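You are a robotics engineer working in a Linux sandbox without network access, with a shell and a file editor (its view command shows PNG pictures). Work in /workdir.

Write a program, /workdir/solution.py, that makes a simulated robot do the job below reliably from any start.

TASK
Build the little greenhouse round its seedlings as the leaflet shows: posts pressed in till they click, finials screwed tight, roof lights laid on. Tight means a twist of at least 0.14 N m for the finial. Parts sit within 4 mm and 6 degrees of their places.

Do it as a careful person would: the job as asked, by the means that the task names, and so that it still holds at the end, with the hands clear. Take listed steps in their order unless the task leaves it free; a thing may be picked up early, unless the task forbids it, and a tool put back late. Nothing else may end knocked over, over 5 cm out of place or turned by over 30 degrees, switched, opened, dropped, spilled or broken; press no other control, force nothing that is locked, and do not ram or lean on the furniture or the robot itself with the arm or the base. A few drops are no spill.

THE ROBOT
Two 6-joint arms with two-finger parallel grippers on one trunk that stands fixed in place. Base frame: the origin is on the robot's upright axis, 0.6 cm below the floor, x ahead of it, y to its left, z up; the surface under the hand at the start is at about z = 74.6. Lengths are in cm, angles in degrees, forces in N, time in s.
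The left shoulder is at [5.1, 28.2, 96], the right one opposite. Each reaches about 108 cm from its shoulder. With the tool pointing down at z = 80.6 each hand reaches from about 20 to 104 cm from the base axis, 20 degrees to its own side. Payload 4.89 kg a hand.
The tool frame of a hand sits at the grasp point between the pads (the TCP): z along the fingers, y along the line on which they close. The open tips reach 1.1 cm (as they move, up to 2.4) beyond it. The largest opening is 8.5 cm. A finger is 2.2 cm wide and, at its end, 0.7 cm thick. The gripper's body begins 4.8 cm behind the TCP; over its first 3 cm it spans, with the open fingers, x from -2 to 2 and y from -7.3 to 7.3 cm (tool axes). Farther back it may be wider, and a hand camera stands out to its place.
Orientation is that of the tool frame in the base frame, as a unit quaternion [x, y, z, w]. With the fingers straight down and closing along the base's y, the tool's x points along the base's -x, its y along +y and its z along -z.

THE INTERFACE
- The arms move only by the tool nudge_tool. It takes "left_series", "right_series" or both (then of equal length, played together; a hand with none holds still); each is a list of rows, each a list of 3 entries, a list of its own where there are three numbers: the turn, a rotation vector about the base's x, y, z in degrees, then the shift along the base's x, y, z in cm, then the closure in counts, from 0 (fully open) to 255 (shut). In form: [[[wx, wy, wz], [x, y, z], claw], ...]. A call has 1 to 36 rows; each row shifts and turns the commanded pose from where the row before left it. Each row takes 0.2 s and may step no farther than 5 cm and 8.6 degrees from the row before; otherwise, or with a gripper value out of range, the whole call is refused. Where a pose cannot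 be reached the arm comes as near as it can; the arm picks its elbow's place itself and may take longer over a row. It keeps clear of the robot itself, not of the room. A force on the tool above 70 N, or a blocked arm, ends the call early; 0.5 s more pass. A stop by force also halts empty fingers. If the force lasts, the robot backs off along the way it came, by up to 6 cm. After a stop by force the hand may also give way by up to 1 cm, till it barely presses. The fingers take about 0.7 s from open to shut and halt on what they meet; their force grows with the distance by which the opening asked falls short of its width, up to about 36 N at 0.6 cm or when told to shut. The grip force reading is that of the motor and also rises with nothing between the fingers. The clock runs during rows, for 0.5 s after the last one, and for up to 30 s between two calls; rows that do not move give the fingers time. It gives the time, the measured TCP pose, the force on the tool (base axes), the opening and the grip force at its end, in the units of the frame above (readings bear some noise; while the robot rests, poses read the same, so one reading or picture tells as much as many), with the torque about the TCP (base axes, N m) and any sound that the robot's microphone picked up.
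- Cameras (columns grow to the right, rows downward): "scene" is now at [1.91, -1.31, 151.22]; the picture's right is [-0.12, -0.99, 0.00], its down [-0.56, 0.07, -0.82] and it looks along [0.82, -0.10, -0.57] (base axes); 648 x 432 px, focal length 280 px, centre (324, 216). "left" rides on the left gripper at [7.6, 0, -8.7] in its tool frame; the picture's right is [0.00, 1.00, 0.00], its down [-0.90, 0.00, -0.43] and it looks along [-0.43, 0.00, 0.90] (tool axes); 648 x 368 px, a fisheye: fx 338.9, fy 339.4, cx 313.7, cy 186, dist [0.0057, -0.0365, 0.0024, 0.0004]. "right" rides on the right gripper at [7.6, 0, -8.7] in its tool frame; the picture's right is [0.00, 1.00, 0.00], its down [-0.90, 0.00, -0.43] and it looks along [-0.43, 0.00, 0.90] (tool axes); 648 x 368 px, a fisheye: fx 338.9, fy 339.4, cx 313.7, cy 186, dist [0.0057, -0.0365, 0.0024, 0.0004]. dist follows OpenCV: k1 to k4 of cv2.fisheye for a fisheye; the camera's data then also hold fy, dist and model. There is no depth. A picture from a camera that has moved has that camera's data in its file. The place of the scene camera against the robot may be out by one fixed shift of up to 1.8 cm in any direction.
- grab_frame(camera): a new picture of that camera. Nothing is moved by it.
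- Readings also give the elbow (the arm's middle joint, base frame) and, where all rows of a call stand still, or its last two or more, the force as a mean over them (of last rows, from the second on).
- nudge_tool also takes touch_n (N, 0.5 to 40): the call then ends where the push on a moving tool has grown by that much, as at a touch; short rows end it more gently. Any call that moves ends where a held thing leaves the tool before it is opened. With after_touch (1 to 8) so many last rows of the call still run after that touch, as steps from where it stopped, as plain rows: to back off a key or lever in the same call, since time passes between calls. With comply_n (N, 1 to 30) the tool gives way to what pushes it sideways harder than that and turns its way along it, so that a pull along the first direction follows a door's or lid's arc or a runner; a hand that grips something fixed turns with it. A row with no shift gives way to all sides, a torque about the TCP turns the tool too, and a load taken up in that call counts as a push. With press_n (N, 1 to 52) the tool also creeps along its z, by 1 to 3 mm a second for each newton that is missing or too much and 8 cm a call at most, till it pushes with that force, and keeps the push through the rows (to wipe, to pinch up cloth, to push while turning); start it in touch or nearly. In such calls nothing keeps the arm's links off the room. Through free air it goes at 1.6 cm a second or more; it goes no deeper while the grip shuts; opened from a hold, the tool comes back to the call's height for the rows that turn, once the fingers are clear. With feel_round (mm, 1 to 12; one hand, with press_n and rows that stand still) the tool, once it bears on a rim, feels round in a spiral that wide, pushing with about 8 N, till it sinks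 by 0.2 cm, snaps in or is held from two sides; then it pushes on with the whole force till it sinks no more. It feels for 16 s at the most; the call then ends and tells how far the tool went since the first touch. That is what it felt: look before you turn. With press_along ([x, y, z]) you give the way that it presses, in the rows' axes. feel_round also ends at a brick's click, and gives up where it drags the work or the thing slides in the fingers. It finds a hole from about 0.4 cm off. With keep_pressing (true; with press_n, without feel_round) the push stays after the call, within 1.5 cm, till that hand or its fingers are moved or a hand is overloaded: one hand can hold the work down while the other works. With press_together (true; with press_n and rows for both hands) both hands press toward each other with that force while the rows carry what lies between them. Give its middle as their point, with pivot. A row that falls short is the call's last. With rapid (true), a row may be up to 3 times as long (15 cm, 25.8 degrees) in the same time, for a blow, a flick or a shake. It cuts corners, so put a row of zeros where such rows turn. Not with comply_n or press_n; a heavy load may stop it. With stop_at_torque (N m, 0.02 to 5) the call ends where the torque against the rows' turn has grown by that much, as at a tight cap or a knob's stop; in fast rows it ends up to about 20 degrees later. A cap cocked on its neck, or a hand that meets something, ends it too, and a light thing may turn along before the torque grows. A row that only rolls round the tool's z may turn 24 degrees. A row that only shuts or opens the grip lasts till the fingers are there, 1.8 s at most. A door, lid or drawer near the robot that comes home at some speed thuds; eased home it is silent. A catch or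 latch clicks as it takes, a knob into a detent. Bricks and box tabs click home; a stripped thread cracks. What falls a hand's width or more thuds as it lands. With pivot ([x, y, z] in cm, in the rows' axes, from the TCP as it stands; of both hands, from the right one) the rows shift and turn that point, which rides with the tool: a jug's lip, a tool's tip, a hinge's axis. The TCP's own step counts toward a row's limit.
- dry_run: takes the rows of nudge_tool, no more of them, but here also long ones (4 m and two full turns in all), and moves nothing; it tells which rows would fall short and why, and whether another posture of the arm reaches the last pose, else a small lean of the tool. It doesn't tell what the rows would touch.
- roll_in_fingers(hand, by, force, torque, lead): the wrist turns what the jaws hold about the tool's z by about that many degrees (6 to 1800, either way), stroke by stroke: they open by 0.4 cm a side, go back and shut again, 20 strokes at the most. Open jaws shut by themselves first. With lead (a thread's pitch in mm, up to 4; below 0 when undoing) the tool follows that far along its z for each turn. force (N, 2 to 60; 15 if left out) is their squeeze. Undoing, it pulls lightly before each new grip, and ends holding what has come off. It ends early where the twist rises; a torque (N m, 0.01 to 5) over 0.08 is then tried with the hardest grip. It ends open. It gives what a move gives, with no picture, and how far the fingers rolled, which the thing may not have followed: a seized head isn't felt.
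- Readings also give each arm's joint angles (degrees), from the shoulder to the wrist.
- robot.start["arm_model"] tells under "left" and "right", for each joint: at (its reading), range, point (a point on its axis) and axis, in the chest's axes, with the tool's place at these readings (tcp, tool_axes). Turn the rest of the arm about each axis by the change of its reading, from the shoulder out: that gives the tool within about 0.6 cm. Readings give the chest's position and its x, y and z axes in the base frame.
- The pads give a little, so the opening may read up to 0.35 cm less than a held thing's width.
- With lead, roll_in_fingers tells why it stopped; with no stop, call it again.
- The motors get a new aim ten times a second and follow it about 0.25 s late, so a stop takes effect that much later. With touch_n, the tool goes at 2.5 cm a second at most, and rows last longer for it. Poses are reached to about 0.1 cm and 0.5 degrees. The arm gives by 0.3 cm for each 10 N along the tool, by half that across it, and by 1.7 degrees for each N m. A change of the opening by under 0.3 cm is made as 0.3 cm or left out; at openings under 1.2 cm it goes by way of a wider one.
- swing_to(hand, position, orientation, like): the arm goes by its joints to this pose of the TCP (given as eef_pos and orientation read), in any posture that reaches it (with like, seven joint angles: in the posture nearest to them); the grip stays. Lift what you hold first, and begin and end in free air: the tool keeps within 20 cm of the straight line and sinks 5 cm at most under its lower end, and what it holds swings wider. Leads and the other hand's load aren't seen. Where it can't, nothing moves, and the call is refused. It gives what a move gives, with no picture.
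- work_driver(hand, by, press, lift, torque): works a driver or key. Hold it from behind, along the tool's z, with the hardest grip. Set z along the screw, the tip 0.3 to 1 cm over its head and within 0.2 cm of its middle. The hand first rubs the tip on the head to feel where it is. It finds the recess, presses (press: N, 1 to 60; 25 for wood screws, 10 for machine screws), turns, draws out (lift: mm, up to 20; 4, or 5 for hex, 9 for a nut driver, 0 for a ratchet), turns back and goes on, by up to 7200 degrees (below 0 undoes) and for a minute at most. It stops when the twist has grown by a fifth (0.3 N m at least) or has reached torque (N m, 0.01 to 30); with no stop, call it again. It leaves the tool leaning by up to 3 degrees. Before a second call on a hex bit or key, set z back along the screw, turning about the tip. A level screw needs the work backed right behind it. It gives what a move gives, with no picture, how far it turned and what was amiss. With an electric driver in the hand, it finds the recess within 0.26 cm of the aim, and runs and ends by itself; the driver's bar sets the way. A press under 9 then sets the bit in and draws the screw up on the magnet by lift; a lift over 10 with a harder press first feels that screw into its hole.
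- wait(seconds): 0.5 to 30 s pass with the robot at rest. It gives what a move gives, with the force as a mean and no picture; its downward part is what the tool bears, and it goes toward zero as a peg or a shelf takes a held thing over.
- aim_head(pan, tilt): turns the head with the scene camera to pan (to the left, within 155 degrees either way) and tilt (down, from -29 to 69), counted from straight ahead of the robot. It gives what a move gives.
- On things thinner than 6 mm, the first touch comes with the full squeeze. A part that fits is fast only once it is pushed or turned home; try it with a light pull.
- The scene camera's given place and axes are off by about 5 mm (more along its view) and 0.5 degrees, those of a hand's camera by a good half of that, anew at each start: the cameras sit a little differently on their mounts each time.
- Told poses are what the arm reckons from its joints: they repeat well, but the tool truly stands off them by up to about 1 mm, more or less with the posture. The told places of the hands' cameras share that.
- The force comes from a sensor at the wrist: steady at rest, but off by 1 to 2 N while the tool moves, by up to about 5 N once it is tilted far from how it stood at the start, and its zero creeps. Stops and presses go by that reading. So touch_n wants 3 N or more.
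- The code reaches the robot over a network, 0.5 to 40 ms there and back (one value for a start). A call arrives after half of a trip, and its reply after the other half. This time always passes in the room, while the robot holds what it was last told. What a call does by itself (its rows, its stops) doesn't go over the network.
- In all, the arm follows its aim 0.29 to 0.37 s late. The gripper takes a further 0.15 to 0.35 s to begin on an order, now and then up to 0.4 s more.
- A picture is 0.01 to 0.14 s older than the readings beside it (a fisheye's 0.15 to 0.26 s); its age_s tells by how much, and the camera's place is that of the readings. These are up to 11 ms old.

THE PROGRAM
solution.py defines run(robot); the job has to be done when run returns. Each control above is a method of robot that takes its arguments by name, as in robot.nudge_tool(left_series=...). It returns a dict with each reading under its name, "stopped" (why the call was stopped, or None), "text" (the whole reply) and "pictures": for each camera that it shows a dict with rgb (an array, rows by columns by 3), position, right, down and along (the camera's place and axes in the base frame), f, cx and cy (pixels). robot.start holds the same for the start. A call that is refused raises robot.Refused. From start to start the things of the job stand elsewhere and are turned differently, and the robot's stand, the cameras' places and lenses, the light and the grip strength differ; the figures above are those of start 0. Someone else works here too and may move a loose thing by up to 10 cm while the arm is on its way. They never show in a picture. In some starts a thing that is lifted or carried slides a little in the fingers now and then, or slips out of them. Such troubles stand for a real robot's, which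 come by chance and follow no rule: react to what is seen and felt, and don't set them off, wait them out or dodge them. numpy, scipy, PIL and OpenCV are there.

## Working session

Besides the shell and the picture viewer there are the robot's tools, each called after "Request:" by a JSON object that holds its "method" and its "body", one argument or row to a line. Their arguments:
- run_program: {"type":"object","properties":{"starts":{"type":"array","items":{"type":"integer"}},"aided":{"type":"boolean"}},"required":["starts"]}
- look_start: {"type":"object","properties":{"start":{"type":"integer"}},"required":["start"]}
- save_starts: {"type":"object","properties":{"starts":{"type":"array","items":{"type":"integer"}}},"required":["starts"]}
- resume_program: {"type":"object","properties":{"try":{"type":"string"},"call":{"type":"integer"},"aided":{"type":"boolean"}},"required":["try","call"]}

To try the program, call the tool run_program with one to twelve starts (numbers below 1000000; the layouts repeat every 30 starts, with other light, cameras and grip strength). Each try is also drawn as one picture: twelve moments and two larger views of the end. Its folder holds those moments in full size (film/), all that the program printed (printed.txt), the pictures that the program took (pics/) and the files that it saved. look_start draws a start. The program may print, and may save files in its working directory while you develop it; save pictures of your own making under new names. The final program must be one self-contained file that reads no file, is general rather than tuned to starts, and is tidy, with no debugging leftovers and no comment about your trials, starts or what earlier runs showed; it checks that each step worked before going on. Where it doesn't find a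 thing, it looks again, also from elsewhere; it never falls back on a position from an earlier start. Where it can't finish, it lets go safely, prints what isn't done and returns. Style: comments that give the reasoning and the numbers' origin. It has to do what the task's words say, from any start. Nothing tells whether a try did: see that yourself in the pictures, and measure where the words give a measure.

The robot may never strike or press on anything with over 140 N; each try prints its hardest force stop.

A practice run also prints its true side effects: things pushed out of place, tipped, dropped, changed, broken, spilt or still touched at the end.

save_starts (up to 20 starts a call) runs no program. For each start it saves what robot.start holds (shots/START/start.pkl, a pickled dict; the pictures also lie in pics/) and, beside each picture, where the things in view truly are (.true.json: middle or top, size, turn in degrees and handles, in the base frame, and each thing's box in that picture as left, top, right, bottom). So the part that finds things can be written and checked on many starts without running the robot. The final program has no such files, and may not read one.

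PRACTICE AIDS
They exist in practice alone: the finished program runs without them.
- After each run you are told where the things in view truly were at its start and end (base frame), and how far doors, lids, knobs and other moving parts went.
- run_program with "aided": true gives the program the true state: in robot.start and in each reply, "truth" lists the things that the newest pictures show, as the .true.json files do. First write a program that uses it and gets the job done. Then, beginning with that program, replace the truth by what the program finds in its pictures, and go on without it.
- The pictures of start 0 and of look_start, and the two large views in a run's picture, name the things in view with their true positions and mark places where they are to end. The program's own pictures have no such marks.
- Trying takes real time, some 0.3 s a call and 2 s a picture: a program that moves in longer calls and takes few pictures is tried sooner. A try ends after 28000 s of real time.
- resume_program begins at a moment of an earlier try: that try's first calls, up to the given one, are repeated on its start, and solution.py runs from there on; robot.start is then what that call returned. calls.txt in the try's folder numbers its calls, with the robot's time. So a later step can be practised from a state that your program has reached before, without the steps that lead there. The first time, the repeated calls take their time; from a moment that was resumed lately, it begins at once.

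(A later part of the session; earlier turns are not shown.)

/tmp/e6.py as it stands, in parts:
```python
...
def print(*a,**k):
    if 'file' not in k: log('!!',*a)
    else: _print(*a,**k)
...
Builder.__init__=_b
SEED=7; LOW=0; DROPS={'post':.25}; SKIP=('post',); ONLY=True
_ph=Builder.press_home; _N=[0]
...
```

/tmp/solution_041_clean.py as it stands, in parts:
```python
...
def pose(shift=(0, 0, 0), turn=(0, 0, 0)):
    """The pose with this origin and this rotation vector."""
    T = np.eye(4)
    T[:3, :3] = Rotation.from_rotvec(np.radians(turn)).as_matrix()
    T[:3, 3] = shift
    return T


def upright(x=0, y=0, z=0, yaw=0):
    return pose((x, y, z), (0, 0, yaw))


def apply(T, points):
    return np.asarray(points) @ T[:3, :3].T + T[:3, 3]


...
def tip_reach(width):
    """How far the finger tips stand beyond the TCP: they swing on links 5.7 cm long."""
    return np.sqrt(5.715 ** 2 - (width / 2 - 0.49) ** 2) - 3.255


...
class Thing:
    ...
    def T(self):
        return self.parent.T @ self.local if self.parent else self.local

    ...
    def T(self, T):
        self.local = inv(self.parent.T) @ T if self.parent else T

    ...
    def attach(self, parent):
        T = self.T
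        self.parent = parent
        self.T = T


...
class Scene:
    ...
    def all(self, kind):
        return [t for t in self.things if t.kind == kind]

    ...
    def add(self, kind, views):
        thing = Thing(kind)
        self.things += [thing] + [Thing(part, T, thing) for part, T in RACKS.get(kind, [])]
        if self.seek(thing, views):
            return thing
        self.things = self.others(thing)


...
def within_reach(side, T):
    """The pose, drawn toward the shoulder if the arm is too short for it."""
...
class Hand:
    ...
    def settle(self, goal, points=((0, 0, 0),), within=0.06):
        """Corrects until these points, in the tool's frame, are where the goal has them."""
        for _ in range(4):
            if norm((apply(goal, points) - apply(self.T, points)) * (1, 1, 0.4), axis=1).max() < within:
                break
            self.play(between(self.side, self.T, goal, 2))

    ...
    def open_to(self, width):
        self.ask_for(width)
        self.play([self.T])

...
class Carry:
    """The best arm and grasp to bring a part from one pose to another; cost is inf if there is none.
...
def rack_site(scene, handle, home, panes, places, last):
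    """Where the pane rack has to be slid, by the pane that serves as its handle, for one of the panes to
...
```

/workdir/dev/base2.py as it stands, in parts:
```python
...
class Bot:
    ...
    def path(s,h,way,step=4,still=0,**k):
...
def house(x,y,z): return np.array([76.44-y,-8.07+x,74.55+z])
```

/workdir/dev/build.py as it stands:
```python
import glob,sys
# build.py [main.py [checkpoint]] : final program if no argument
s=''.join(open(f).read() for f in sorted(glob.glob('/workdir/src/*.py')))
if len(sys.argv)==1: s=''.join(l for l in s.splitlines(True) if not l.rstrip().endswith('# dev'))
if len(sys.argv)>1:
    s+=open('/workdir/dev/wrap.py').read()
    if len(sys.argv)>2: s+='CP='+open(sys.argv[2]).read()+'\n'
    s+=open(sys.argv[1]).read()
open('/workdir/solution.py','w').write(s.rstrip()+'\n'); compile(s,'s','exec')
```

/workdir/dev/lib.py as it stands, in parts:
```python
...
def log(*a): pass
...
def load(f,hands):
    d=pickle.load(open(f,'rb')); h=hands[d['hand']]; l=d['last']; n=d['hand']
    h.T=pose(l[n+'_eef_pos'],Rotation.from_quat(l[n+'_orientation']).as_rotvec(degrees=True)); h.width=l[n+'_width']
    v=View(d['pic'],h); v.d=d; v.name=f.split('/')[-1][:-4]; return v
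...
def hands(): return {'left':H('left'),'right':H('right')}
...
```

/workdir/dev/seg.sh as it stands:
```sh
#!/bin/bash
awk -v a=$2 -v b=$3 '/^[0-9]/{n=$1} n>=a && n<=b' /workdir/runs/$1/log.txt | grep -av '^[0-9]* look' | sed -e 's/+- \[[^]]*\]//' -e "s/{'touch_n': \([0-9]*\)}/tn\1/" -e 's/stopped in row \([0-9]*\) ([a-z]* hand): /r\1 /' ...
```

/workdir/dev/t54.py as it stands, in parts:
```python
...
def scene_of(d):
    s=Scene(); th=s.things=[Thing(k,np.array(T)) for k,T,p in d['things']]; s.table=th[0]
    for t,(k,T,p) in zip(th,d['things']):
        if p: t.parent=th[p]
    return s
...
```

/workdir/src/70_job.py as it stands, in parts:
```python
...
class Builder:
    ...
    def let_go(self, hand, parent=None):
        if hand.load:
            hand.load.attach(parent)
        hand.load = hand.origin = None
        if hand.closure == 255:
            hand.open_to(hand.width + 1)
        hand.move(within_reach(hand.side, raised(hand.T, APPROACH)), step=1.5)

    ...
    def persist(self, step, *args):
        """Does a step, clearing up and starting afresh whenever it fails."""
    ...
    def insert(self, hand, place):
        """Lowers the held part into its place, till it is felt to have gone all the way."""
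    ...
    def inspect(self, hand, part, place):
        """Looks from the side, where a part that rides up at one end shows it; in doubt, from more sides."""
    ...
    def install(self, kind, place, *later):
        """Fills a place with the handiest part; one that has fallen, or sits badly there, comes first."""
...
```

```bash
cd /workdir && grep -B5 "^!! the post has slipped out" runs/045_start731/log.txt | sed -E "s/ t [0-9.]+//; s/ T \[[^]]*\]//" | cut -c1-260; n=$(grep -n "DROPPED post from \[69.59" runs/045_start731/log.txt | cut -d: -f1); sed -n "$((n-8)),$((n+130))p" runs/045_start731/log.txt | grep -v -E "fit .* (pot|gable|beam|finial|long|short|roof)|^fallen|^seek|look" | sed -E "s/ t [0-9.]+//; s/ T \[[^]]*\]//" | cut -c1-170 | grep -v "fit.*post" | head -60
```

```text
!! PRESS tilt -51 weak [1]
168 nudge l 24 [ 0.   0.  -3.5] 255 {'touch_n': 3} p [79.84, -7.3, 85.2] F [0.4, 2.2, 0.2] w 1.8 stopped in row 4 (left hand): TOUCH
169 nudge l 1 [0. 0. 0.] 171  p [79.84, -7.29, 85.2] F [0.1, 2.4, -1.1] w 2.84
170 nudge l 2 [ 0.6  -0.15  3.74] 171  p [80.44, -7.47, 88.87] F [0.3, 2.4, -1.9] w 2.84
171 nudge l 1 [0. 0. 0.] 255  p [80.44, -7.48, 88.88] F [0.1, 2.5, -2.0] w 0.0
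!! the post has slipped out; trying again
--
!! PRESS tilt -51 weak [1]
293 nudge l 24 [ 0.   0.  -3.5] 255 {'touch_n': 3} p [83.16, 12.04, 85.11] F [0.7, 2.4, 0.6] w 1.8 stopped in row 4 (left hand): TOUCH
294 nudge l 1 [0. 0. 0.] 171  p [83.24, 12.08, 85.09] F [0.2, 2.6, -1.2] w 2.81
295 nudge l 2 [ 0.97 -0.26  3.83] 171  p [84.21, 11.81, 88.92] F [0.1, 2.7, -1.8] w 2.81
296 nudge l 1 [0. 0. 0.] 255  p [84.2, 11.81, 88.91] F [-0.1, 2.6, -2.3] w 0.0
!! the post has slipped out; trying again
--
!! PRESS tilt -11 weak [1]
330 nudge l 24 [ 0.   0.  -3.5] 255 {'touch_n': 3} p [85.42, 11.63, 86.01] F [-0.3, 0.7, 0.7] w 1.8 stopped in row 3 (left hand): TOUCH
331 nudge l 1 [0. 0. 0.] 171  p [85.42, 11.63, 86.02] F [0.0, 0.9, -0.1] w 2.84
332 nudge l 2 [ 0.37 -0.07  3.33] 171  p [85.84, 11.56, 89.3] F [-0.2, 0.6, -0.3] w 2.84
333 nudge l 1 [0. 0. 0.] 255  p [85.85, 11.56, 89.61] F [0.1, 0.5, 4.2] w 0.0
!! the post has slipped out; trying again
--
!! PRESS tilt 1 weak [1]
387 nudge l 24 [ 0.   0.  -3.5] 255 {'touch_n': 3} p [69.61, -5.32, 86.02] F [0.2, 0.1, 0.4] w 1.8 stopped in row 3 (left hand): TOUCH
388 nudge l 1 [0. 0. 0.] 171  p [69.59, -5.35, 86.01] F [-0.1, 0.6, -0.2] w 2.84
389 nudge l 2 [-0.07  0.03  3.24] 171  p [69.48, -5.32, 89.24] F [-0.2, 0.6, -0.8] w 2.84
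390 nudge l 1 [0. 0. 0.] 255  p [69.5, -5.33, 89.44] F [-0.2, 0.6, 3.5] w 0.0 heard: snap
!! the post has slipped out; trying again
411 nudge r 2 [ 0.   -0.01  0.02] 159  p [69.5, -5.42, 90.24] F [0.4, 0.5, -0.1] w 3.2
412 nudge r 12 [ 0.02  0.   -4.5 ] 159 {'touch_n': 4} p [69.56, -5.41, 85.87] F [0.0, 0.3, -0.1] w 3.2
413 nudge r 1 [0. 0. 0.] 255  p [69.55, -5.41, 85.87] F [-0.2, 0.6, -0.2] w 1.8
414 nudge r 5 [-0.   -0.04  4.5 ] 255  p [69.54, -5.48, 90.34] F [0.1, 0.0, -6.3] w 1.84
>> insert  [-9.8  6.3  2.4]|90
415 nudge r 4 [ 0.02  0.07 -0.19] 163  p [69.57, -5.38, 90.15] F [0.1, 0.4, -0.3] w 3.04
!! DROPPED post from [69.59 -5.3  80.58]
416 nudge r 3 [0 0 4] 255  p [69.57, -5.41, 94.11] F [0.0, 0.2, -0.9] w 0.0
!! slipped out; trying again
417 wait r 0   {'seconds': 0.5} p [69.57, -5.41, 94.11] F [0.1, 0.2, -0.9] w 0.0
>> let_go 
418 nudge r 1 [0. 0. 0.] 225  p [69.57, -5.41, 94.11] F [0.1, 0.2, -1.0] w 1.0
419 nudge r 4 [0.  0.  4.5] 225  p [69.61, -5.38, 98.65] F [0.1, 0.5, -0.8] w 1.0
>> find_again post[69.53 -5.4  76.3 ]
420 nudge r 6 [-2.95 -0.03  9.41] 0  p [66.6, -5.43, 108.04] F [-0.2, 0.4, -0.7] w 8.48
422 nudge r 8 [-8.74 12.02  0.02] 0  p [57.9, 6.56, 108.09] F [0.1, 0.3, -0.9] w 8.48
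424 nudge r 12 [ 15.36 -23.97  -0.03] 0  p [73.27, -17.37, 108.01] F [0.1, 0.4, -0.7] w 8.48
   fit 421 plinth  [-0.42  0.13  0.    0.    0.    1.12] share 0.13
   fit 421 plinth  [-1.1   0.22  0.    0.    0.    0.42] share 0.15
   fit 421 plinth  [-0.13  0.17  0.    0.    0.   -0.05] share 0.86
   fit 421 plinth  [-0.15 -0.05  0.    0.    0.    0.98] share 0.16
   fit 421 plinth  [-0.24  0.11  0.    0.    0.    4.78] share 0.13
   fit 421 plinth  [-0.33 -0.05  0.    0.    0.   -0.23] share 0.15
   fit 421 plinth  [-0.78  0.13  0.    0.    0.    2.88] share 0.17
426 nudge r 9 [ -6.31  12.66 -13.47] 0  p [67.01, -4.68, 94.59] F [0.0, 0.0, -0.5] w 8.48
428 nudge r 7 [-6.06 11.97 -0.05] 0  p [60.87, 7.25, 94.51] F [0.5, 0.2, -0.9] w 8.48
430 nudge r 11 [ 10.6  -23.96   0.03] 0  p [71.44, -16.66, 94.58] F [0.1, 0.7, -0.6] w 8.48
!! FOUND post [66.56 -4.69  7.11] tilt 0 err [-16.44 -16.59  -0.1 ] true 0
>> install post [-9.8  6.3  2.4]|0 [9.8 6.3 2.4]|0
>> grasp post[66.56 -4.67 76.3 ] right tilt 10 cost 1.0
432 nudge r 7 [-5.04 11.97 -0.68] 159  p [66.41, -4.68, 93.96] F [0.2, -0.1, -0.6] w 3.25
434 nudge r 3 [-0.01 -0.05 -3.56] 159  p [66.38, -4.73, 90.36] F [-0.2, 0.4, -0.3] w 3.25
436 nudge r 2 [-0.    0.01  0.04] 159  p [66.38, -4.73, 90.37] F [-0.3, 0.1, -0.3] w 3.25
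437 nudge r 12 [ 0.    0.03 -4.47] 159 {'touch_n': 4} p [66.39, -4.74, 85.98] F [0.1, -0.2, -0.6] w 3.25
438 nudge r 1 [0. 0. 0.] 255  p [66.39, -4.72, 85.97] F [-0.2, 0.7, -1.0] w 1.8
439 nudge r 5 [0.02 0.02 4.5 ] 255  p [66.35, -4.78, 90.42] F [-0.1, 0.3, -6.6] w 1.84
>> insert  [-9.8  6.3  2.4]|90
440 nudge r 4 [-0.02  0.1  -0.16] 255  p [66.37, -4.64, 90.25] F [0.2, 0.3, -6.4] w 1.84
   fit 441 plinth  [-0.4   0.2   0.    0.    0.   -0.69] share 0.30
   fit 441 plinth  [-0.42  0.21  0.    0.    0.   -0.62] share 0.30
442 nudge r 5 [ 0.  0. 12.] 255  p [66.34, -4.64, 102.25] F [-0.1, -0.1, -6.9] w 1.84
   fit 443 plinth  [-0.22  0.01  0.    0.    0.    0.3 ] share 0.04
   fit 443 plinth  [ 0.11 -0.    0.    0.    0.    2.95] share 0.06
!! the plinth is not where it was; trying again
444 wait r 0   {'seconds': 0.5} p [66.34, -4.64, 102.23] F [-0.1, -0.2, -6.6] w 1.84
>> put_down  [66.57 -4.72 76.3 ]|168 
445 nudge r 6 [  0.05  -0.07 -13.26] 255 {'touch_n': 15} p [66.4, -4.66, 89.26] F [-2.6, 0.0, 0.4] w 1.8
446 nudge r 1 [-0.01 -0.05 -0.79] 255  p [66.31, -4.72, 88.55] F [-3.9, 0.5, 1.9] w 1.8
447 nudge r 5 [ 0.08  0.01 -2.08] 255 {'touch_n': 4} p [66.33, -4.7, 88.44] F [0.3, 0.5, -5.3] w 1.8 stopped in row 2 (right hand): TOUCH
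>> let_go  
448 nudge r 1 [0. 0. 0.] 171  p [66.41, -4.72, 88.53] F [0.0, 0.6, -0.6] w 2.84
449 nudge r 4 [0.  0.  4.5] 171  p [66.41, -4.73, 92.99] F [0.0, 0.1, -1.1] w 2.84
>> find_again plinth[74.68  3.55 73.98]
450 nudge r 15 [-28.41 -27.27  13.01] 171  p [37.99, -31.91, 105.94] F [0.5, 0.2, -0.8] w 2.84
451 nudge l 16 [ 33.8  -28.41   2.07] 0  p [71.78, 3.5, 108.12] F [0.1, 1.3, -0.5] w 8.48
453 nudge l 8 [-8.76 12.05 -0.06] 0  p [63.02, 15.53, 108.11] F [-0.1, 0.3, -0.4] w 8.48
455 nudge l 11 [  9.53 -23.98  -1.06] 0  p [72.53, -8.44, 107.05] F [-0.1, 1.5, -1.0] w 8.48
```

```bash
cd /workdir && cat > /tmp/ed.py <<'E'
import sys; sys.path.insert(0,'dev'); from sub import sub
sub('70','''        way in the fingers, they pinch its pin instead, so that their tips come to bear on its top."""
        lower_edge = np.clip(-3 * hand.T[2, 0], -0.8, 0.8), 0, tip_reach(0.6)   # of the tips, if the hand leans
        on_pin = pose(apply(hand.load.T, (0, 0, 10.3)) - apply(hand.T, lower_edge)) @ hand.T
        for next_hold in (on_pin, hand.T):
''','''        way in the fingers, their tips press on its top instead, either side of its 0.6 cm pin."""
        lower_edge = np.clip(-3 * hand.T[2, 0], -1.1, 1.1), 0, tip_reach(1)     # of the tips, if the hand leans
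        on_top = pose(apply(hand.load.T, (0, 0, 10.5)) - apply(hand.T, lower_edge)) @ hand.T
        for next_hold, width in ((on_top, 1), (hand.T, 0)):
''')
sub('70','''            hand.settle(within_reach(hand.side, next_hold))
            hand.open_to(0)
''','''            hand.settle(within_reach(hand.side, next_hold))
            hand.open_to(width)
''')
E
python /tmp/ed.py; python dev/build.py /tmp/e6.py
```

```text
(no output)
```

Request:
{"method": "run_program", "body": {
  "starts": [731,383,739],
  "aided": true
}}

```text
start 731: the program ran to its end; ended at 786 s after 343 calls; force stops 0; side effects: none; picture: runs/046_start731/film.png
truly, at the start (base frame, cm): greenhouse plinth middle [92.7, -2.6, 75.2], turned 93.0 degrees; potted seedling middle [68.9, -24.7, 77.1], turned -177.0 degrees; potted seedling middle [76.9, 3.7, 77.1], turned 40.0 degrees; potted seedling middle [66.5, -31.4, 77.1], turned 180.0 degrees; potted seedling middle [77.8, -36.6, 77.1], turned -41.0 degrees; potted seedling middle [72.8, -17.6, 77.1], turned -118.0 degrees; long pane middle [98.0, 26.8, 79.5], turned -96.0 degrees; short pane middle [89.0, 27.8, 79.5], turned -96.0 degrees; long pane middle [93.5, 27.3, 79.5], turned -96.0 degrees; short pane middle [84.5, 28.3, 79.5], turned -96.0 degrees; gable middle [65.3, 30.9, 77.3], turned -12.0 degrees; roof light middle [86.2, -30.1, 75.4], turned -91.0 degrees; gable middle [71.9, 31.6, 77.3], turned -3.0 degrees; roof light middle [102.5, -28.2, 75.4], turned -102.0 degrees; ridge beam middle [68.3, 9.2, 74.5], turned 102.0 degrees; corner post middle [77.5, 37.2, 80.6], turned -89.0 degrees
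truly, at the end (base frame, cm): greenhouse plinth middle [77.4, 2.8, 75.2], turned 81.0 degrees; potted seedling middle [68.9, -24.7, 77.1], turned -177.0 degrees; potted seedling middle [89.8, 42.4, 77.1], turned 56.0 degrees; potted seedling middle [66.5, -31.4, 77.1], turned 180.0 degrees; potted seedling middle [77.8, -36.6, 77.1], turned -41.0 degrees; potted seedling middle [72.8, -17.6, 77.1], turned -118.0 degrees; long pane middle [98.0, 26.8, 79.5], turned -96.0 degrees; short pane middle [89.0, 27.8, 79.5], turned -96.0 degrees; long pane middle [93.5, 27.3, 79.5], turned -96.0 degrees; short pane middle [84.8, 28.3, 79.5], turned -96.0 degrees; gable middle [65.3, 30.9, 77.3], turned -12.0 degrees; roof light middle [86.2, -30.1, 75.4], turned -91.0 degrees; gable middle [71.9, 31.6, 77.3], turned -3.0 degrees; roof light middle [102.5, -28.2, 75.4], turned -102.0 degrees; ridge beam middle [75.4, -45.8, 74.5], turned 151.0 degrees; corner post middle [63.9, 15.4, 74.9], turned 0.0 degrees

start 383: the program ran to its end; ended at 503 s after 259 calls; force stops 0; side effects: none; picture: runs/046_start383/film.png
truly, at the start (base frame, cm): greenhouse plinth middle [88.3, -4.7, 74.2], turned 173.0 degrees; potted seedling middle [87.3, -19.4, 76.1], turned 69.0 degrees; potted seedling middle [76.9, -41.9, 76.1], turned 160.0 degrees; potted seedling middle [68.1, -14.8, 76.1], turned 19.0 degrees; potted seedling middle [77.5, -31.5, 76.1], turned 60.0 degrees; potted seedling middle [65.9, -32.3, 76.1], turned 117.0 degrees; long pane middle [104.3, 22.9, 78.5], turned -97.0 degrees; short pane middle [95.4, 24.0, 78.5], turned -97.0 degrees; long pane middle [99.9, 23.5, 78.5], turned -97.0 degrees; short pane middle [90.9, 24.6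, 78.5], turned -97.0 degrees; gable middle [70.2, 25.6, 76.3], turned 175.0 degrees; roof light middle [87.5, -34.3, 74.4], turned -93.0 degrees; gable middle [74.5, 25.4, 76.3], turned 1.0 degrees; roof light middle [99.2, -46.6, 74.4], turned -112.0 degrees; ridge beam middle [78.1, 9.4, 73.5], turned 177.0 degrees; corner post middle [82.2, 35.7, 79.6], turned -92.0 degrees
truly, at the end (base frame, cm): greenhouse plinth middle [80.3, 1.2, 74.2], turned 99.0 degrees; potted seedling middle [87.3, -19.4, 76.1], turned 69.0 degrees; potted seedling middle [76.9, -41.9, 76.1], turned 160.0 degrees; potted seedling middle [68.1, -14.8, 76.1], turned 19.0 degrees; potted seedling middle [77.5, -31.5, 76.1], turned 60.0 degrees; potted seedling middle [65.9, -32.3, 76.1], turned 117.0 degrees; long pane middle [104.3, 22.9, 78.5], turned -97.0 degrees; short pane middle [95.4, 24.0, 78.5], turned -97.0 degrees; long pane middle [99.9, 23.5, 78.5], turned -97.0 degrees; short pane middle [90.9, 24.6, 78.5], turned -97.0 degrees; gable middle [70.2, 25.6, 76.3], turned 175.0 degrees; roof light middle [87.5, -34.3, 74.4], turned -93.0 degrees; gable middle [74.5, 25.4, 76.3], turned 1.0 degrees; roof light middle [99.2, -46.6, 74.4], turned -112.0 degrees; ridge beam middle [71.0, -50.8, 73.5], turned 118.0 degrees; corner post middle [88.0, -7.5, 80.2], turned -172.0 degrees

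start 739: the program ran to its end; ended at 497 s after 260 calls; force stops 0; side effects: none; picture: runs/046_start739/film.png
truly, at the start (base frame, cm): greenhouse plinth middle [86.5, -3.0, 74.7], turned 18.0 degrees; potted seedling middle [69.3, -23.5, 76.6], turned 98.0 degrees; potted seedling middle [77.9, -32.4, 76.6], turned -56.0 degrees; potted seedling middle [66.4, -31.1, 76.6], turned 44.0 degrees; potted seedling middle [88.4, -44.9, 76.6], turned -106.0 degrees; potted seedling middle [75.0, -41.4, 76.6], turned -98.0 degrees; long pane middle [98.0, 29.8, 79.0], turned -95.0 degrees; short pane middle [89.1, 30.6, 79.0], turned -95.0 degrees; long pane middle [93.6, 30.2, 79.0], turned -95.0 degrees; short pane middle [84.6, 31.0, 79.0], turned -95.0 degrees; gable middle [66.6, 19.7, 76.8], turned -8.0 degrees; roof light middle [88.0, -29.5, 74.9], turned -87.0 degrees; gable middle [71.2, 27.3, 76.8], turned 3.0 degrees; roof light middle [101.2, -28.7, 74.9], turned -73.0 degrees; ridge beam middle [67.1, -4.9, 74.0], turned -85.0 degrees; corner post middle [76.1, 37.2, 80.1], turned -90.0 degrees
truly, at the end (base frame, cm): greenhouse plinth middle [76.8, 1.4, 74.7], turned 48.0 degrees; potted seedling middle [69.3, -23.5, 76.6], turned 98.0 degrees; potted seedling middle [77.9, -32.4, 76.6], turned -56.0 degrees; potted seedling middle [66.4, -31.1, 76.6], turned 44.0 degrees; potted seedling middle [88.4, -44.9, 76.6], turned -106.0 degrees; potted seedling middle [75.0, -41.4, 76.6], turned -98.0 degrees; long pane middle [98.1, 29.8, 79.0], turned -95.0 degrees; short pane middle [89.1, 30.6, 79.0], turned -95.0 degrees; long pane middle [93.6, 30.2, 79.0], turned -95.0 degrees; short pane middle [84.9, 31.0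, 79.0], turned -95.0 degrees; gable middle [66.6, 19.7, 76.8], turned -8.0 degrees; roof light middle [88.0, -29.5, 74.9], turned -87.0 degrees; gable middle [71.2, 27.3, 76.8], turned 3.0 degrees; roof light middle [101.2, -28.7, 74.9], turned -73.0 degrees; ridge beam middle [76.7, -51.8, 74.0], turned 153.0 degrees; corner post middle [65.6, -1.7, 80.7], turned -132.0 degrees
```

```bash
cd /workdir && for s in 731 383 739; do echo == $s; grep -E "^!!|touch_n': (22|32|40)" runs/046_start$s/log.txt | grep -v FOUND | sed -E "s/nudge . [0-9]+ \[[^]]*\] [0-9]+//; s/ t [0-9.]+//; s/ T \[[^]]*\]//; s/stopped: stopped in row//; s/'touch_n': //" | cut -c1-125; done
```

```text
== 731
!! PRESS tilt -11 weak [1]
90  {22} p [82.04, -7.77, 88.89] F [-0.2, 2.2, 1.0] w 0.59 heard: snap stopped in row 10 (left hand): TOUCH
!! stopped in row 4 (left hand): the held thing left the tool; the commanded pose is now the measured one; trying again
!! DROPPED post from [78.24 23.3  95.14]
!! slipped out; trying again
!! the post has slid in the fingers; trying again
!! the post is not where it was; trying again
!! the post does not go in; trying again
!! the post is not where it was; trying again
!! the post is not where it was; trying again
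!! the post has slid in the fingers; giving up
!! Not finished, since the post has slid in the fingers. Still to be fitted: 4 x post.
== 383
!! PRESS tilt -20 weak [1]
91  {22} p [88.05, -7.52, 87.79] F [-1.1, 0.6, 4.9] w 1.09 heard: snap stopped in row 11 (left hand): TOUCH
!! PRESS tilt 1 weak [2]
!! the post does not click; trying again
!! DROPPED post from [77.81  2.15 79.36]
!! slipped out; trying again
!! PRESS tilt -51 weak [1]
179  {22} p [74.42, -9.57, 87.37] F [0.5, 0.9, 2.3] w 1.09 heard: snap stopped in row 11 (right hand): TOUCH
!! PRESS tilt -0 weak [1]
204  {22} p [84.99, 11.75, 87.8] F [-0.7, 0.1, 1.8] w 1.0 heard: snap stopped in row 8 (left hand): TOUCH
!! DROPPED post from [72.59 10.03 79.58]
!! slipped out; trying again
!! PRESS tilt -0 weak [1]
257  {22} p [72.53, 10.0, 87.82] F [-0.3, 0.1, 3.0] w 1.04 heard: snap stopped in row 9 (right hand): TOUCH
!! The greenhouse is built.
== 739
!! DROPPED post from [79.05 27.17 91.71]
!! slipped out; trying again
!! PRESS tilt -10 weak [1]
118  {22} p [88.17, 4.34, 88.52] F [-0.7, 0.1, 3.0] w 1.08 heard: snap stopped in row 10 (left hand): TOUCH
!! PRESS tilt -2 weak [2]
!! the post does not click; trying again
!! PRESS tilt -1 weak [1]
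177  {22} p [74.95, -10.13, 88.39] F [-0.3, -0.2, 1.6] w 0.99 heard: snap stopped in row 9 (left hand): TOUCH
!! PRESS tilt -11 weak [1]
203  {22} p [78.74, 12.8, 88.52] F [-0.9, -0.1, 3.0] w 1.04 heard: snap stopped in row 9 (left hand): TOUCH
!! the post has slipped out; trying again
!! PRESS tilt -41 weak [1]
258  {22} p [64.93, -1.21, 88.05] F [0.9, -0.4, 2.0] w 1.04 heard: snap stopped in row 11 (left hand): TOUCH
!! The greenhouse is built.
```

```bash
cd /workdir && bash dev/seg.sh 046_start731 86 92 170; cat > /tmp/ed.py <<'E'
import sys; sys.path.insert(0,'dev'); from sub import sub
sub('70','''        if hand.load:
            hand.load.attach(parent)
        hand.load = hand.origin = None
        if hand.closure == 255:
            hand.open_to(hand.width + 1)
''','''        if hand.load:
            hand.load.attach(parent)
        hand.load = hand.origin = None
        if hand.closure == 255 or hand.width < 1.3:     # the fingers hold something, or straddle a post's pin
            hand.open_to(hand.width + 1)
''')
sub('70','''    def install(self, kind, place, *later):
        """Fills a place with the handiest part; one that has fallen, or sits badly there, comes first."""
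''','''    def install(self, kind, place, later):
        """Fits the handiest part to a place, and returns it; one that has fallen, or sits badly there, comes first."""
''')
sub('70','''        self.let_go(hand, self.house)
        part.local = place
        if kind not in ('post', 'finial'):
            self.inspect(hand, part, place)
''','''        self.let_go(hand, self.house)
        return part

    def fill(self, kind, place, *later):
        """Fits a part, unless an earlier try has got that far, and checks how it sits."""
        there = [t for t in self.scene.all(kind) if t.parent is self.house and norm((t.local - place)[:2, 3]) < 2.5]
        part = there[0] if there else self.install(kind, place, later)
        part.local = place
        if kind not in ('post', 'finial'):      # the click and the twist have shown these to be home
            self.inspect(self.hands[self.busy], part, place)
''')
sub('70','self.persist(self.install, kind, *places)','self.persist(self.fill, kind, *places)')
E
python /tmp/ed.py; awk 'length>120' src/*.py; sed -i "s/DROPS={'post':.25}/DROPS={}/" /tmp/e6.py; python dev/build.py /tmp/e6.py
```

```text
86 l 24 [0. 0. -3.5] 255 tn3 p [81.74 -7.65 85.91] F [0.5 0.4 0.8] w 1.8 r3 TOUCH
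87 l 1 [0. 0. 0.] 171 p [81.74 -7.65 85.91] F [0.4 0.3 0.2] w 2.84
88 l 2 [0.31 -0.06 3.55] 171 p [82.02 -7.73 89.46] F [0.0 0.3 -0.7] w 2.84
89 l 1 [0. 0. 0.] 225 p [82.02 -7.73 89.47] F [0.1 0.4 -0.8] w 1.04
90 l 14 [0. 0. -3.5] 225 tn22 p [82.04 -7.77 88.89] F [-0.2 2.2 1.0] w 0.59 heard: snap r10 TOUCH
>> let_go plinth[77.67 3.06 73.92]
91 l 4 [0. 0. 4.5] 225 p [82.05 -7.76 93.17] F [0.6 0.5 -0.7] w 0.92 r4 the held thing left the tool; the commanded pose is now the measured one
!! r4 the held thing left the tool; the commanded pose is now the measured one; trying again
>> install post [-9.8 -6.3 2.4]|0 [9.8 -6.3 2.4]|0 [-9.8 6.3 2.4]|0 [9.8 6.3 2.4]|0
>> grasp post[77.59 37.17 75.62] left tilt 10 cost 2.6
92 l 16 [-4.46 44.77 0.05] 159 p [77.62 36.98 93.3] F [0.3 0.3 0.4] w 3.25
```

```bash
cd /workdir && cat > /tmp/ed.py <<'E'
import sys; sys.path.insert(0,'dev'); from sub import sub
sub('70','''        if hand.closure == 255 or hand.width < 1.3:     # the fingers hold something, or straddle a post's pin
            hand.open_to(hand.width + 1)
''','''        hand.open_to(hand.width + 1)
''')
E
python /tmp/ed.py; sed -i "s/LOW=0; DROPS={}; SKIP=('post',)/LOW=1; DROPS={'long pane':1,'short pane':1}; SKIP=('post','long pane','short pane')/" /tmp/e6.py; grep -n "^SEED" /tmp/e6.py; python dev/build.py /tmp/e6.py
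```

```text
57:SEED=7; LOW=1; DROPS={'long pane':1,'short pane':1}; SKIP=('post','long pane','short pane'); ONLY=True
```

Request:
{"method": "run_program", "body": {
  "starts": [731,734,725,723],
  "aided": true
}}

```text
start 731: the program ran to its end; ended at 861 s after 467 calls; force stops 0; side effects: none; picture: runs/047_start731/film.png
truly, at the start (base frame, cm): greenhouse plinth middle [92.7, -2.6, 75.2], turned 93.0 degrees; potted seedling middle [68.9, -24.7, 77.1], turned -177.0 degrees; potted seedling middle [76.9, 3.7, 77.1], turned 40.0 degrees; potted seedling middle [66.5, -31.4, 77.1], turned 180.0 degrees; potted seedling middle [77.8, -36.6, 77.1], turned -41.0 degrees; potted seedling middle [72.8, -17.6, 77.1], turned -118.0 degrees; long pane middle [98.0, 26.8, 79.5], turned -96.0 degrees; short pane middle [89.0, 27.8, 79.5], turned -96.0 degrees; long pane middle [93.5, 27.3, 79.5], turned -96.0 degrees; short pane middle [84.5, 28.3, 79.5], turned -96.0 degrees; gable middle [65.3, 30.9, 77.3], turned -12.0 degrees; roof light middle [86.2, -30.1, 75.4], turned -91.0 degrees; gable middle [71.9, 31.6, 77.3], turned -3.0 degrees; roof light middle [102.5, -28.2, 75.4], turned -102.0 degrees; ridge beam middle [68.3, 9.2, 74.5], turned 102.0 degrees; corner post middle [77.5, 37.2, 80.6], turned -89.0 degrees
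truly, at the end (base frame, cm): greenhouse plinth middle [77.7, 3.0, 75.2], turned 79.0 degrees; potted seedling middle [68.9, -24.7, 77.1], turned -177.0 degrees; potted seedling middle [89.8, 42.4, 77.1], turned 56.0 degrees; potted seedling middle [66.5, -31.4, 77.1], turned 180.0 degrees; potted seedling middle [77.8, -36.6, 77.1], turned -41.0 degrees; potted seedling middle [72.8, -17.6, 77.1], turned -118.0 degrees; long pane middle [71.5, 4.3, 81.3], turned -101.0 degrees; short pane middle [75.9, -6.6, 81.3], turned -11.0 degrees; long pane middle [83.8, 1.9, 81.3], turned -101.0 degrees; short pane middle [79.5, 12.7, 81.3], turned -11.0 degrees; gable middle [65.3, 30.9, 77.3], turned -12.0 degrees; roof light middle [86.2, -30.1, 75.4], turned -91.0 degrees; gable middle [71.9, 31.6, 77.3], turned -3.0 degrees; roof light middle [102.5, -28.2, 75.4], turned -102.0 degrees; ridge beam middle [75.4, -45.7, 74.5], turned 152.0 degrees; corner post middle [73.3, 13.8, 81.2], turned -100.0 degrees

start 734: the program ran to its end; ended at 704 s after 406 calls; force stops 0; side effects: none; picture: runs/047_start734/film.png
truly, at the start (base frame, cm): greenhouse plinth middle [80.1, 5.1, 74.6], turned 110.0 degrees; potted seedling middle [74.6, -14.6, 76.5], turned -178.0 degrees; potted seedling middle [68.7, -19.7, 76.5], turned 10.0 degrees; potted seedling middle [68.0, -28.6, 76.5], turned -15.0 degrees; potted seedling middle [67.6, -43.2, 76.5], turned 177.0 degrees; potted seedling middle [92.8, -14.4, 76.5], turned -93.0 degrees; long pane middle [95.4, 33.1, 78.9], turned -88.0 degrees; short pane middle [86.4, 32.7, 78.9], turned -88.0 degrees; long pane middle [90.9, 32.9, 78.9], turned -88.0 degrees; short pane middle [81.9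, 32.5, 78.9], turned -88.0 degrees; gable middle [60.8, 42.0, 76.7], turned -1.0 degrees; roof light middle [83.6, -23.6, 74.8], turned -82.0 degrees; gable middle [65.7, 30.9, 76.7], turned 7.0 degrees; roof light middle [95.3, -29.6, 74.8], turned 92.0 degrees; ridge beam middle [63.6, 4.6, 73.9], turned -78.0 degrees; corner post middle [74.9, 40.1, 80.0], turned -87.0 degrees
truly, at the end (base frame, cm): greenhouse plinth middle [78.0, 7.2, 74.6], turned 96.0 degrees; potted seedling middle [74.6, -14.6, 76.5], turned -178.0 degrees; potted seedling middle [68.7, -19.7, 76.5], turned 10.0 degrees; potted seedling middle [68.0, -28.6, 76.5], turned -15.0 degrees; potted seedling middle [67.6, -43.2, 76.5], turned 177.0 degrees; potted seedling middle [92.8, -14.4, 76.5], turned -93.0 degrees; long pane middle [71.7, 6.5, 80.7], turned -84.0 degrees; short pane middle [78.9, -2.6, 80.7], turned -174.0 degrees; long pane middle [84.2, 7.7, 80.7], turned -85.0 degrees; short pane middle [77.0, 17.0, 80.7], turned 6.0 degrees; gable middle [60.8, 42.0, 76.7], turned -1.0 degrees; roof light middle [83.6, -23.6, 74.8], turned -82.0 degrees; gable middle [65.7, 30.9, 76.7], turned 7.0 degrees; roof light middle [95.3, -29.6, 74.8], turned 92.0 degrees; ridge beam middle [61.8, 2.2, 73.9], turned -88.0 degrees; corner post middle [85.2, -2.0, 80.6], turned 6.0 degrees

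start 725: the program ran to its end; ended at 696 s after 425 calls; force stops 0; side effects: none; picture: runs/047_start725/film.png
truly, at the start (base frame, cm): greenhouse plinth middle [78.4, -4.2, 74.2], turned -85.0 degrees; potted seedling middle [101.0, -37.9, 76.1], turned -168.0 degrees; potted seedling middle [94.6, -50.1, 76.1], turned 172.0 degrees; potted seedling middle [74.4, -32.7, 76.1], turned 115.0 degrees; potted seedling middle [74.2, -50.2, 76.1], turned -32.0 degrees; potted seedling middle [66.0, -22.6, 76.1], turned -147.0 degrees; long pane middle [94.7, 24.0, 78.5], turned -89.0 degrees; short pane middle [85.7, 23.9, 78.5], turned -89.0 degrees; long pane middle [90.2, 23.9, 78.5], turned -89.0 degrees; short pane middle [81.2, 23.9, 78.5], turned -89.0 degrees; gable middle [58.2, 33.4, 76.3], turned 8.0 degrees; roof light middle [87.6, -35.2, 74.4], turned -86.0 degrees; gable middle [66.6, 17.5, 76.3], turned -170.0 degrees; roof light middle [98.5, -17.0, 74.4], turned 91.0 degrees; ridge beam middle [63.9, -6.3, 73.5], turned -84.0 degrees; corner post middle [71.8, 33.7, 79.6], turned -85.0 degrees
truly, at the end (base frame, cm): greenhouse plinth middle [76.3, 1.8, 74.2], turned -84.0 degrees; potted seedling middle [101.0, -37.9, 76.1], turned -168.0 degrees; potted seedling middle [94.6, -50.1, 76.1], turned 172.0 degrees; potted seedling middle [74.4, -32.7, 76.1], turned 115.0 degrees; potted seedling middle [74.2, -50.2, 76.1], turned -32.0 degrees; potted seedling middle [66.0, -22.6, 76.1], turned -147.0 degrees; long pane middle [70.1, 1.1, 80.3], turned -84.0 degrees; short pane middle [77.4, -8.0, 80.3], turned -174.0 degrees; long pane middle [82.6, 2.5, 80.3], turned -84.0 degrees; short pane middle [75.4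, 11.5, 80.3], turned 6.0 degrees; gable middle [58.2, 33.4, 76.3], turned 8.0 degrees; roof light middle [87.6, -35.2, 74.4], turned -86.0 degrees; gable middle [87.4, 41.0, 76.3], turned 96.0 degrees; roof light middle [98.5, -17.0, 74.4], turned 91.0 degrees; ridge beam middle [63.9, -6.3, 73.5], turned -84.0 degrees; corner post middle [81.6, 12.2, 80.2], turned -84.0 degrees

start 723: the program ran to its end; ended at 670 s after 388 calls; force stops 0; side effects: none; picture: runs/047_start723/film.png
truly, at the start (base frame, cm): greenhouse plinth middle [77.7, -15.1, 75.5], turned -83.0 degrees; potted seedling middle [94.4, -25.8, 77.4], turned 56.0 degrees; potted seedling middle [59.4, -43.3, 77.4], turned 176.0 degrees; potted seedling middle [74.2, -42.1, 77.4], turned -11.0 degrees; potted seedling middle [69.8, -33.4, 77.4], turned -52.0 degrees; potted seedling middle [68.5, -55.9, 77.4], turned 167.0 degrees; long pane middle [94.3, 14.1, 79.8], turned -85.0 degrees; short pane middle [85.3, 13.2, 79.8], turned -85.0 degrees; long pane middle [89.8, 13.7, 79.8], turned -85.0 degrees; short pane middle [80.9, 12.8, 79.8], turned -85.0 degrees; gable middle [60.8, 14.6, 77.6], turned 6.0 degrees; roof light middle [82.6, -41.5, 75.7], turned -91.0 degrees; gable middle [67.2, 16.2, 77.6], turned -1.0 degrees; roof light middle [95.0, -45.5, 75.7], turned 87.0 degrees; ridge beam middle [63.0, -20.8, 74.8], turned 92.0 degrees; corner post middle [73.1, 19.9, 80.9], turned -89.0 degrees
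truly, at the end (base frame, cm): greenhouse plinth middle [69.6, -11.1, 75.5], turned -98.0 degrees; potted seedling middle [94.4, -25.8, 77.4], turned 56.0 degrees; potted seedling middle [59.4, -43.3, 77.4], turned 176.0 degrees; potted seedling middle [74.2, -42.1, 77.4], turned -11.0 degrees; potted seedling middle [69.8, -33.4, 77.4], turned -52.0 degrees; potted seedling middle [68.5, -55.9, 77.4], turned 167.0 degrees; long pane middle [63.4, -10.2, 81.6], turned -98.0 degrees; short pane middle [71.0, -1.4, 81.6], turned -8.0 degrees; long pane middle [75.9, -12.0, 81.6], turned -98.0 degrees; short pane middle [68.3, -20.8, 81.6], turned 172.0 degrees; gable middle [60.8, 14.6, 77.6], turned 6.0 degrees; roof light middle [82.6, -41.5, 75.7], turned -91.0 degrees; gable middle [67.2, 16.2, 77.6], turned -1.0 degrees; roof light middle [95.0, -45.5, 75.7], turned 87.0 degrees; ridge beam middle [71.2, -68.3, 74.8], turned -29.0 degrees; corner post middle [64.8, -0.5, 81.5], turned -99.0 degrees
```

```bash
cd /workdir && for s in 731 734 725 723; do echo == $s; grep -E "^!!|touch_n': (22|32|40)|>> slide pane" runs/047_start$s/log.txt | grep -v -E "PRESS|FOUND (plinth|pane rack|pot)" | sed -E "s/nudge . [0-9]+ \[[^]]*\] [0-9]+//; s/ t [0-9.]+//; s/ [TFp] \[[^]]*\]//g; s/stopped.* in row.*//; s/'touch_n': //; s/short pane\[[^]]*\]//" | cut -c1-105; done
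```

```text
== 731
!! the post has slipped out; trying again
!! FOUND post [84.02  4.19  3.09] tilt 91 err [  6.52 -33.01  -3.56] true 0
!! FOUND post [64.38 10.63  0.9 ] tilt 90 err [-13.12 -26.57  -5.76] true 0
141  {22} w 1.04 heard: snap 
!! the post does not click; trying again
!! the post has slipped out; trying again
!! FOUND post [77.51 37.22  6.5 ] tilt 1 err [-0.09  0.12 -0.16] true 0
212  {22} w 1.04 heard: snap 
237  {22} w 1.04 heard: snap 
263  {22} w 1.12 heard: snap 
>> slide pane rack[91.26 27.56 73.94]  [90.26 26.56 73.94]|-76
!! DROPPED long pane from [92.29 27.3  78.6 ]
!! slipped out; trying again
!! FOUND long pane [92.4  27.49  5.5 ] tilt 0 err [ 0.   -0.01 -0.05] true 0
>> slide pane rack[90.24 26.75 73.94]  [90.24 26.75 73.94]|-78
>> slide pane rack[90.24 26.75 73.94]  [90.24 26.75 73.94]|-78
!! DROPPED long pane from [96.73 28.35 78.52]
!! slipped out; trying again
!! FOUND long pane [96.77 28.6   5.5 ] tilt 0 err [ 0.07 -0.   -0.05] true 0
>> slide pane rack[90.24 26.75 73.94]  [90.24 26.75 73.94]|-78
>> slide pane rack[90.24 26.75 73.94]  [90.24 26.75 73.94]|-78
!! DROPPED short pane from [87.83 26.36 78.55]
!! slipped out; trying again
!! FOUND short pane [87.45 28.79  5.5 ] tilt 1 err [ 0.05 -0.01 -0.05] true 0
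>> slide pane rack[90.24 26.75 73.94]  [90.24 26.75 73.94]|-78
!! DROPPED short pane from [83.42 24.96 78.58]
!! slipped out; trying again
!! FOUND short pane [83.3  24.89  5.49] tilt 4 err [-0.   -0.01 -0.06] true 4
>> slide pane rack[90.24 26.75 73.94]  [90.24 26.75 73.94]|-78
>> slide pane rack[90.24 26.75 73.94]  [90.24 26.75 73.94]|-78
!! The greenhouse is built.
== 734
!! the post has slipped out; trying again
!! FOUND post [68.83 -4.67  0.9 ] tilt 90 err [ 0.13  0.03 -0.05] true 90
103  {22} w 1.02 heard: snap 
!! the post does not click; trying again
163  {22} w 0.99 heard: snap 
188  {22} w 1.02 heard: snap 
213  {22} w 1.02 heard: snap 
>> slide pane rack[88.6  32.72 73.35]  [88.6  32.72 73.35]|-88
!! DROPPED long pane from [90.78 32.78 77.95]
!! slipped out; trying again
!! FOUND long pane [90.62 33.01  5.49] tilt 4 err [ 0.02 -0.09 -0.06] true 4
>> slide pane rack[88.6  32.72 73.35]  [88.6  32.72 73.35]|-88
!! DROPPED long pane from [95.33 32.91 78.06]
!! slipped out; trying again
!! FOUND long pane [95.36 33.25  5.5 ] tilt 1 err [ 0.06 -0.15 -0.05] true 0
>> slide pane rack[88.6  32.72 73.35]  [88.6  32.72 73.35]|-88
>> slide pane rack[88.6  32.72 73.35]  [88.6  32.72 73.35]|-88
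>> slide pane rack[88.6  32.72 73.35]  [88.6  32.72 73.35]|-88
!! DROPPED short pane from [82.   32.48 77.92]
!! slipped out; trying again
!! FOUND short pane [82.2  32.27  5.5 ] tilt 3 err [ 0.   -0.03 -0.06] true 4
>> slide pane rack[88.6  32.72 73.35]  [88.6  32.72 73.35]|-88
!! DROPPED short pane from [86.44 32.69 77.97]
!! slipped out; trying again
!! FOUND short pane [86.39 34.73  5.5 ] tilt 1 err [ 0.09 -0.07 -0.05] true 0
>> slide pane rack[88.6  32.72 73.35]  [88.6  32.72 73.35]|-88
>> slide pane rack[88.6  32.72 73.35]  [88.6  32.72 73.35]|-88
!! The greenhouse is built.
== 725
95  {22} w 1.03 heard: snap 
!! the post does not click; trying again
162  {22} w 1.03 heard: snap 
192  {22} w 1.03 heard: snap 
221  {22} w 1.03 heard: snap 
>> slide pane rack[87.98 23.85 73.08]  [87.98 23.85 73.08]|-90
!! DROPPED long pane from [90.08 23.9  77.64]
!! slipped out; trying again
!! FOUND long pane [90.13 24.1   5.49] tilt 3 err [ 0.13 -0.1   0.08] true 2
>> slide pane rack[87.98 23.85 73.08]  [87.98 23.85 73.08]|-90
!! DROPPED long pane from [94.58 23.85 77.73]
!! slipped out; trying again
!! FOUND long pane [94.67 24.27  5.49] tilt 3 err [ 0.17 -0.13  0.08] true 2
>> slide pane rack[87.98 23.85 73.08]  [87.98 23.85 73.08]|-90
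>> slide pane rack[87.98 23.85 73.08]  [87.98 23.85 73.08]|-90
!! the long pane has slipped out; trying again
!! FOUND long pane [94.47 24.77  5.49] tilt 5 err [ 0.17 -0.13  0.07] true 4
>> slide pane rack[87.98 23.85 73.08]  [87.98 23.85 73.08]|-90
>> slide pane rack[87.98 23.85 73.08]  [87.98 23.85 73.08]|-90
!! DROPPED short pane from [80.9  23.8  77.68]
!! slipped out; trying again
!! FOUND short pane [81.22 24.95  5.49] tilt 3 err [ 0.02 -0.15  0.08] true 4
>> slide pane rack[87.98 23.85 73.08]  [87.98 23.85 73.08]|-90
!! DROPPED short pane from [85.61 23.79 77.65]
!! slipped out; trying again
!! FOUND short pane [85.42 23.73  5.49] tilt 4 err [ 0.12 -0.07  0.07] true 4
>> slide pane rack[87.98 23.85 73.08]  [87.98 23.85 73.08]|-90
>> slide pane rack[87.98 23.85 73.08]  [87.98 23.85 73.08]|-90
!! The greenhouse is built.
== 723
79  {22} w 1.0 heard: snap 
!! the post does not click; trying again
140  {22} w 1.0 heard: snap 
167  {22} w 1.0 heard: snap 
191  {22} w 1.0 heard: snap 
>> slide pane rack[87.59 13.45 74.24]  [87.59 13.45 74.24]|-85
!! DROPPED long pane from [89.9  13.68 78.85]
!! slipped out; trying again
!! FOUND long pane [89.88 13.89  5.5 ] tilt 1 err [ 0.08 -0.01 -0.06] true 0
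>> slide pane rack[87.59 13.45 74.24]  [87.59 13.45 74.24]|-85
>> slide pane rack[87.59 13.45 74.24]  [87.59 13.45 74.24]|-85
!! DROPPED long pane from [94.39 14.14 78.84]
!! slipped out; trying again
!! FOUND long pane [94.41 14.5   5.5 ] tilt 1 err [ 0.11 -0.   -0.06] true 0
>> slide pane rack[87.59 13.45 74.24]  [87.59 13.45 74.24]|-85
>> slide pane rack[87.59 13.45 74.24]  [87.59 13.45 74.24]|-85
!! DROPPED short pane from [85.33 13.21 78.84]
!! slipped out; trying again
!! FOUND short pane [85.4  13.34  5.5 ] tilt 1 err [ 0.1  -0.06 -0.06] true 0
>> slide pane rack[87.59 13.45 74.24]  [87.59 13.45 74.24]|-85
!! DROPPED short pane from [80.98 12.85 78.84]
!! slipped out; trying again
!! FOUND short pane [80.56 13.74  5.49] tilt 4 err [ 0.06 -0.06 -0.07] true 4
>> slide pane rack[87.59 13.45 74.24]  [87.59 13.45 74.24]|-85
>> slide pane rack[87.59 13.45 74.24]  [87.59 13.45 74.24]|-85
!! The greenhouse is built.
```

```bash
cd /workdir && cat > dev/t57.py <<'E'
__name__='x'; exec(open('/workdir/dev/t54.py').read())
import re,collections
res=collections.Counter()
for r in sorted(glob.glob(f'/workdir/runs/{sys.argv[1]}_*')):
    txt=open(r+'/log.txt').read(); seen=set()
    for m in re.finditer(r'## checkpoint (\d+) w\n>> install (long pane|short pane) \[([^\]]*)\]\|(-?\d+)',txt):
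        if m[1] in seen: continue
        seen.add(m[1])
        s=scene_of(eval(open(f'{r}/cp_{m[1]}.txt').read())); house=s.things[1]; kind=m[2]
        home=scene_of(eval(open(min(glob.glob(r+'/cp_[1-9]*.txt'),key=lambda f:int(f.split('_')[-1][:-4]))).read())).all('pane rack')[0].T
        goal=house.T@upright(*map(float,m[3].split()),float(m[4]))
        stock=lambda k:[t for t in s.all(k) if t.parent is not house]
        pane=min(stock(kind),key=lambda p:Carry(s,p,p.T,goal,building=True).cost); L=pane.local
        for lean in (-4,4):
            pane.local=L@pose(turn=(lean,0,0))
            if min(Carry(s,p,p.T,goal,building=True).cost for p in stock(kind))<np.inf: res['direct']+=1; continue
            handle=min(stock('short pane'),key=lambda p:p.local[1,3])
            site=rack_site(s,handle,home,stock(kind),np.array([goal]),len(stock('short pane'))==1)
            res['slide' if site is not None else 'stuck']+=1
            if site is None: print(r[-12:],m[1],kind,len(stock(kind)),lean,'STUCK',flush=True)
print(res)
E
(timeout 550 python dev/t57.py 041 > /tmp/a.txt 2>&1 &  timeout 550 python dev/t57.py '03[78]' > /tmp/b.txt 2>&1; wait); cat /tmp/a.txt /tmp/b.txt
```

```text
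041_start383 369 short pane 1 -4 STUCK
041_start388 405 short pane 1 -4 STUCK
Counter({'direct': 85, 'slide': 9, 'stuck': 2})
038_start347 425 short pane 1 -4 STUCK
Counter({'direct': 171, 'slide': 20, 'stuck': 1})
```

```bash
cd /workdir && python dev/build.py && cp -r src /tmp/src_048 && cp solution.py /tmp/solution_048_clean.py && awk 'length>120' solution.py | wc -l; diff /tmp/solution_041_clean.py solution.py | grep '^>' | cut -c3-
```

```text
0
        slot = thing.local
        found = self.search(thing, views)
        # A pane that has only slid along its slot still goes where the rack goes.
        if rack and norm((inv(rack.T) @ thing.T - slot)[1:3, 3]) < 0.5:
        if not found:
        hand.open_to(hand.width + 1)
        """Presses no harder than it takes; a push fit may want anything up to about 40 N. If the post gives
        way in the fingers, their tips press on its top instead, either side of its 0.6 cm pin."""
        lower_edge = np.clip(-3 * hand.T[2, 0], -1.1, 1.1), 0, tip_reach(1)     # of the tips, if the hand leans
        on_top = pose(apply(hand.load.T, (0, 0, 10.5)) - apply(hand.T, lower_edge)) @ hand.T
        for next_hold, width in ((on_top, 1), (hand.T, 0)):
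            for force in (22, 32, 40):
                firm = hand.feel(raised(hand.T, -3.5), 0.25, force)
                if 'snap' in hand.sounds:
                    return
                if not firm:
                    break
            hand.open_to(2.8)
            hand.settle(within_reach(hand.side, next_hold))
            hand.open_to(width)
        hand.move(within_reach(hand.side, raised(hand.T, APPROACH)), step=1)
        raise Trouble('the post does not click')
    def install(self, kind, place, later):
        """Fits the handiest part to a place, and returns it; one that has fallen, or sits badly there, comes first."""
        if 'pane' in kind:      # at every try, since a pane that has slipped back may lean out of reach
            self.persist(self.place_rack, kind, np.array([place, *later]))
        if kind == 'post' and 'snap' not in hand.sounds:
        return part

    def fill(self, kind, place, *later):
        """Fits a part, unless an earlier try has got that far, and checks how it sits."""
        there = [t for t in self.scene.all(kind) if t.parent is self.house and norm((t.local - place)[:2, 3]) < 2.5]
        part = there[0] if there else self.install(kind, place, later)
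        if kind not in ('post', 'finial'):      # the click and the twist have shown these to be home
            self.inspect(self.hands[self.busy], part, place)
                self.persist(self.fill, kind, *places)
```

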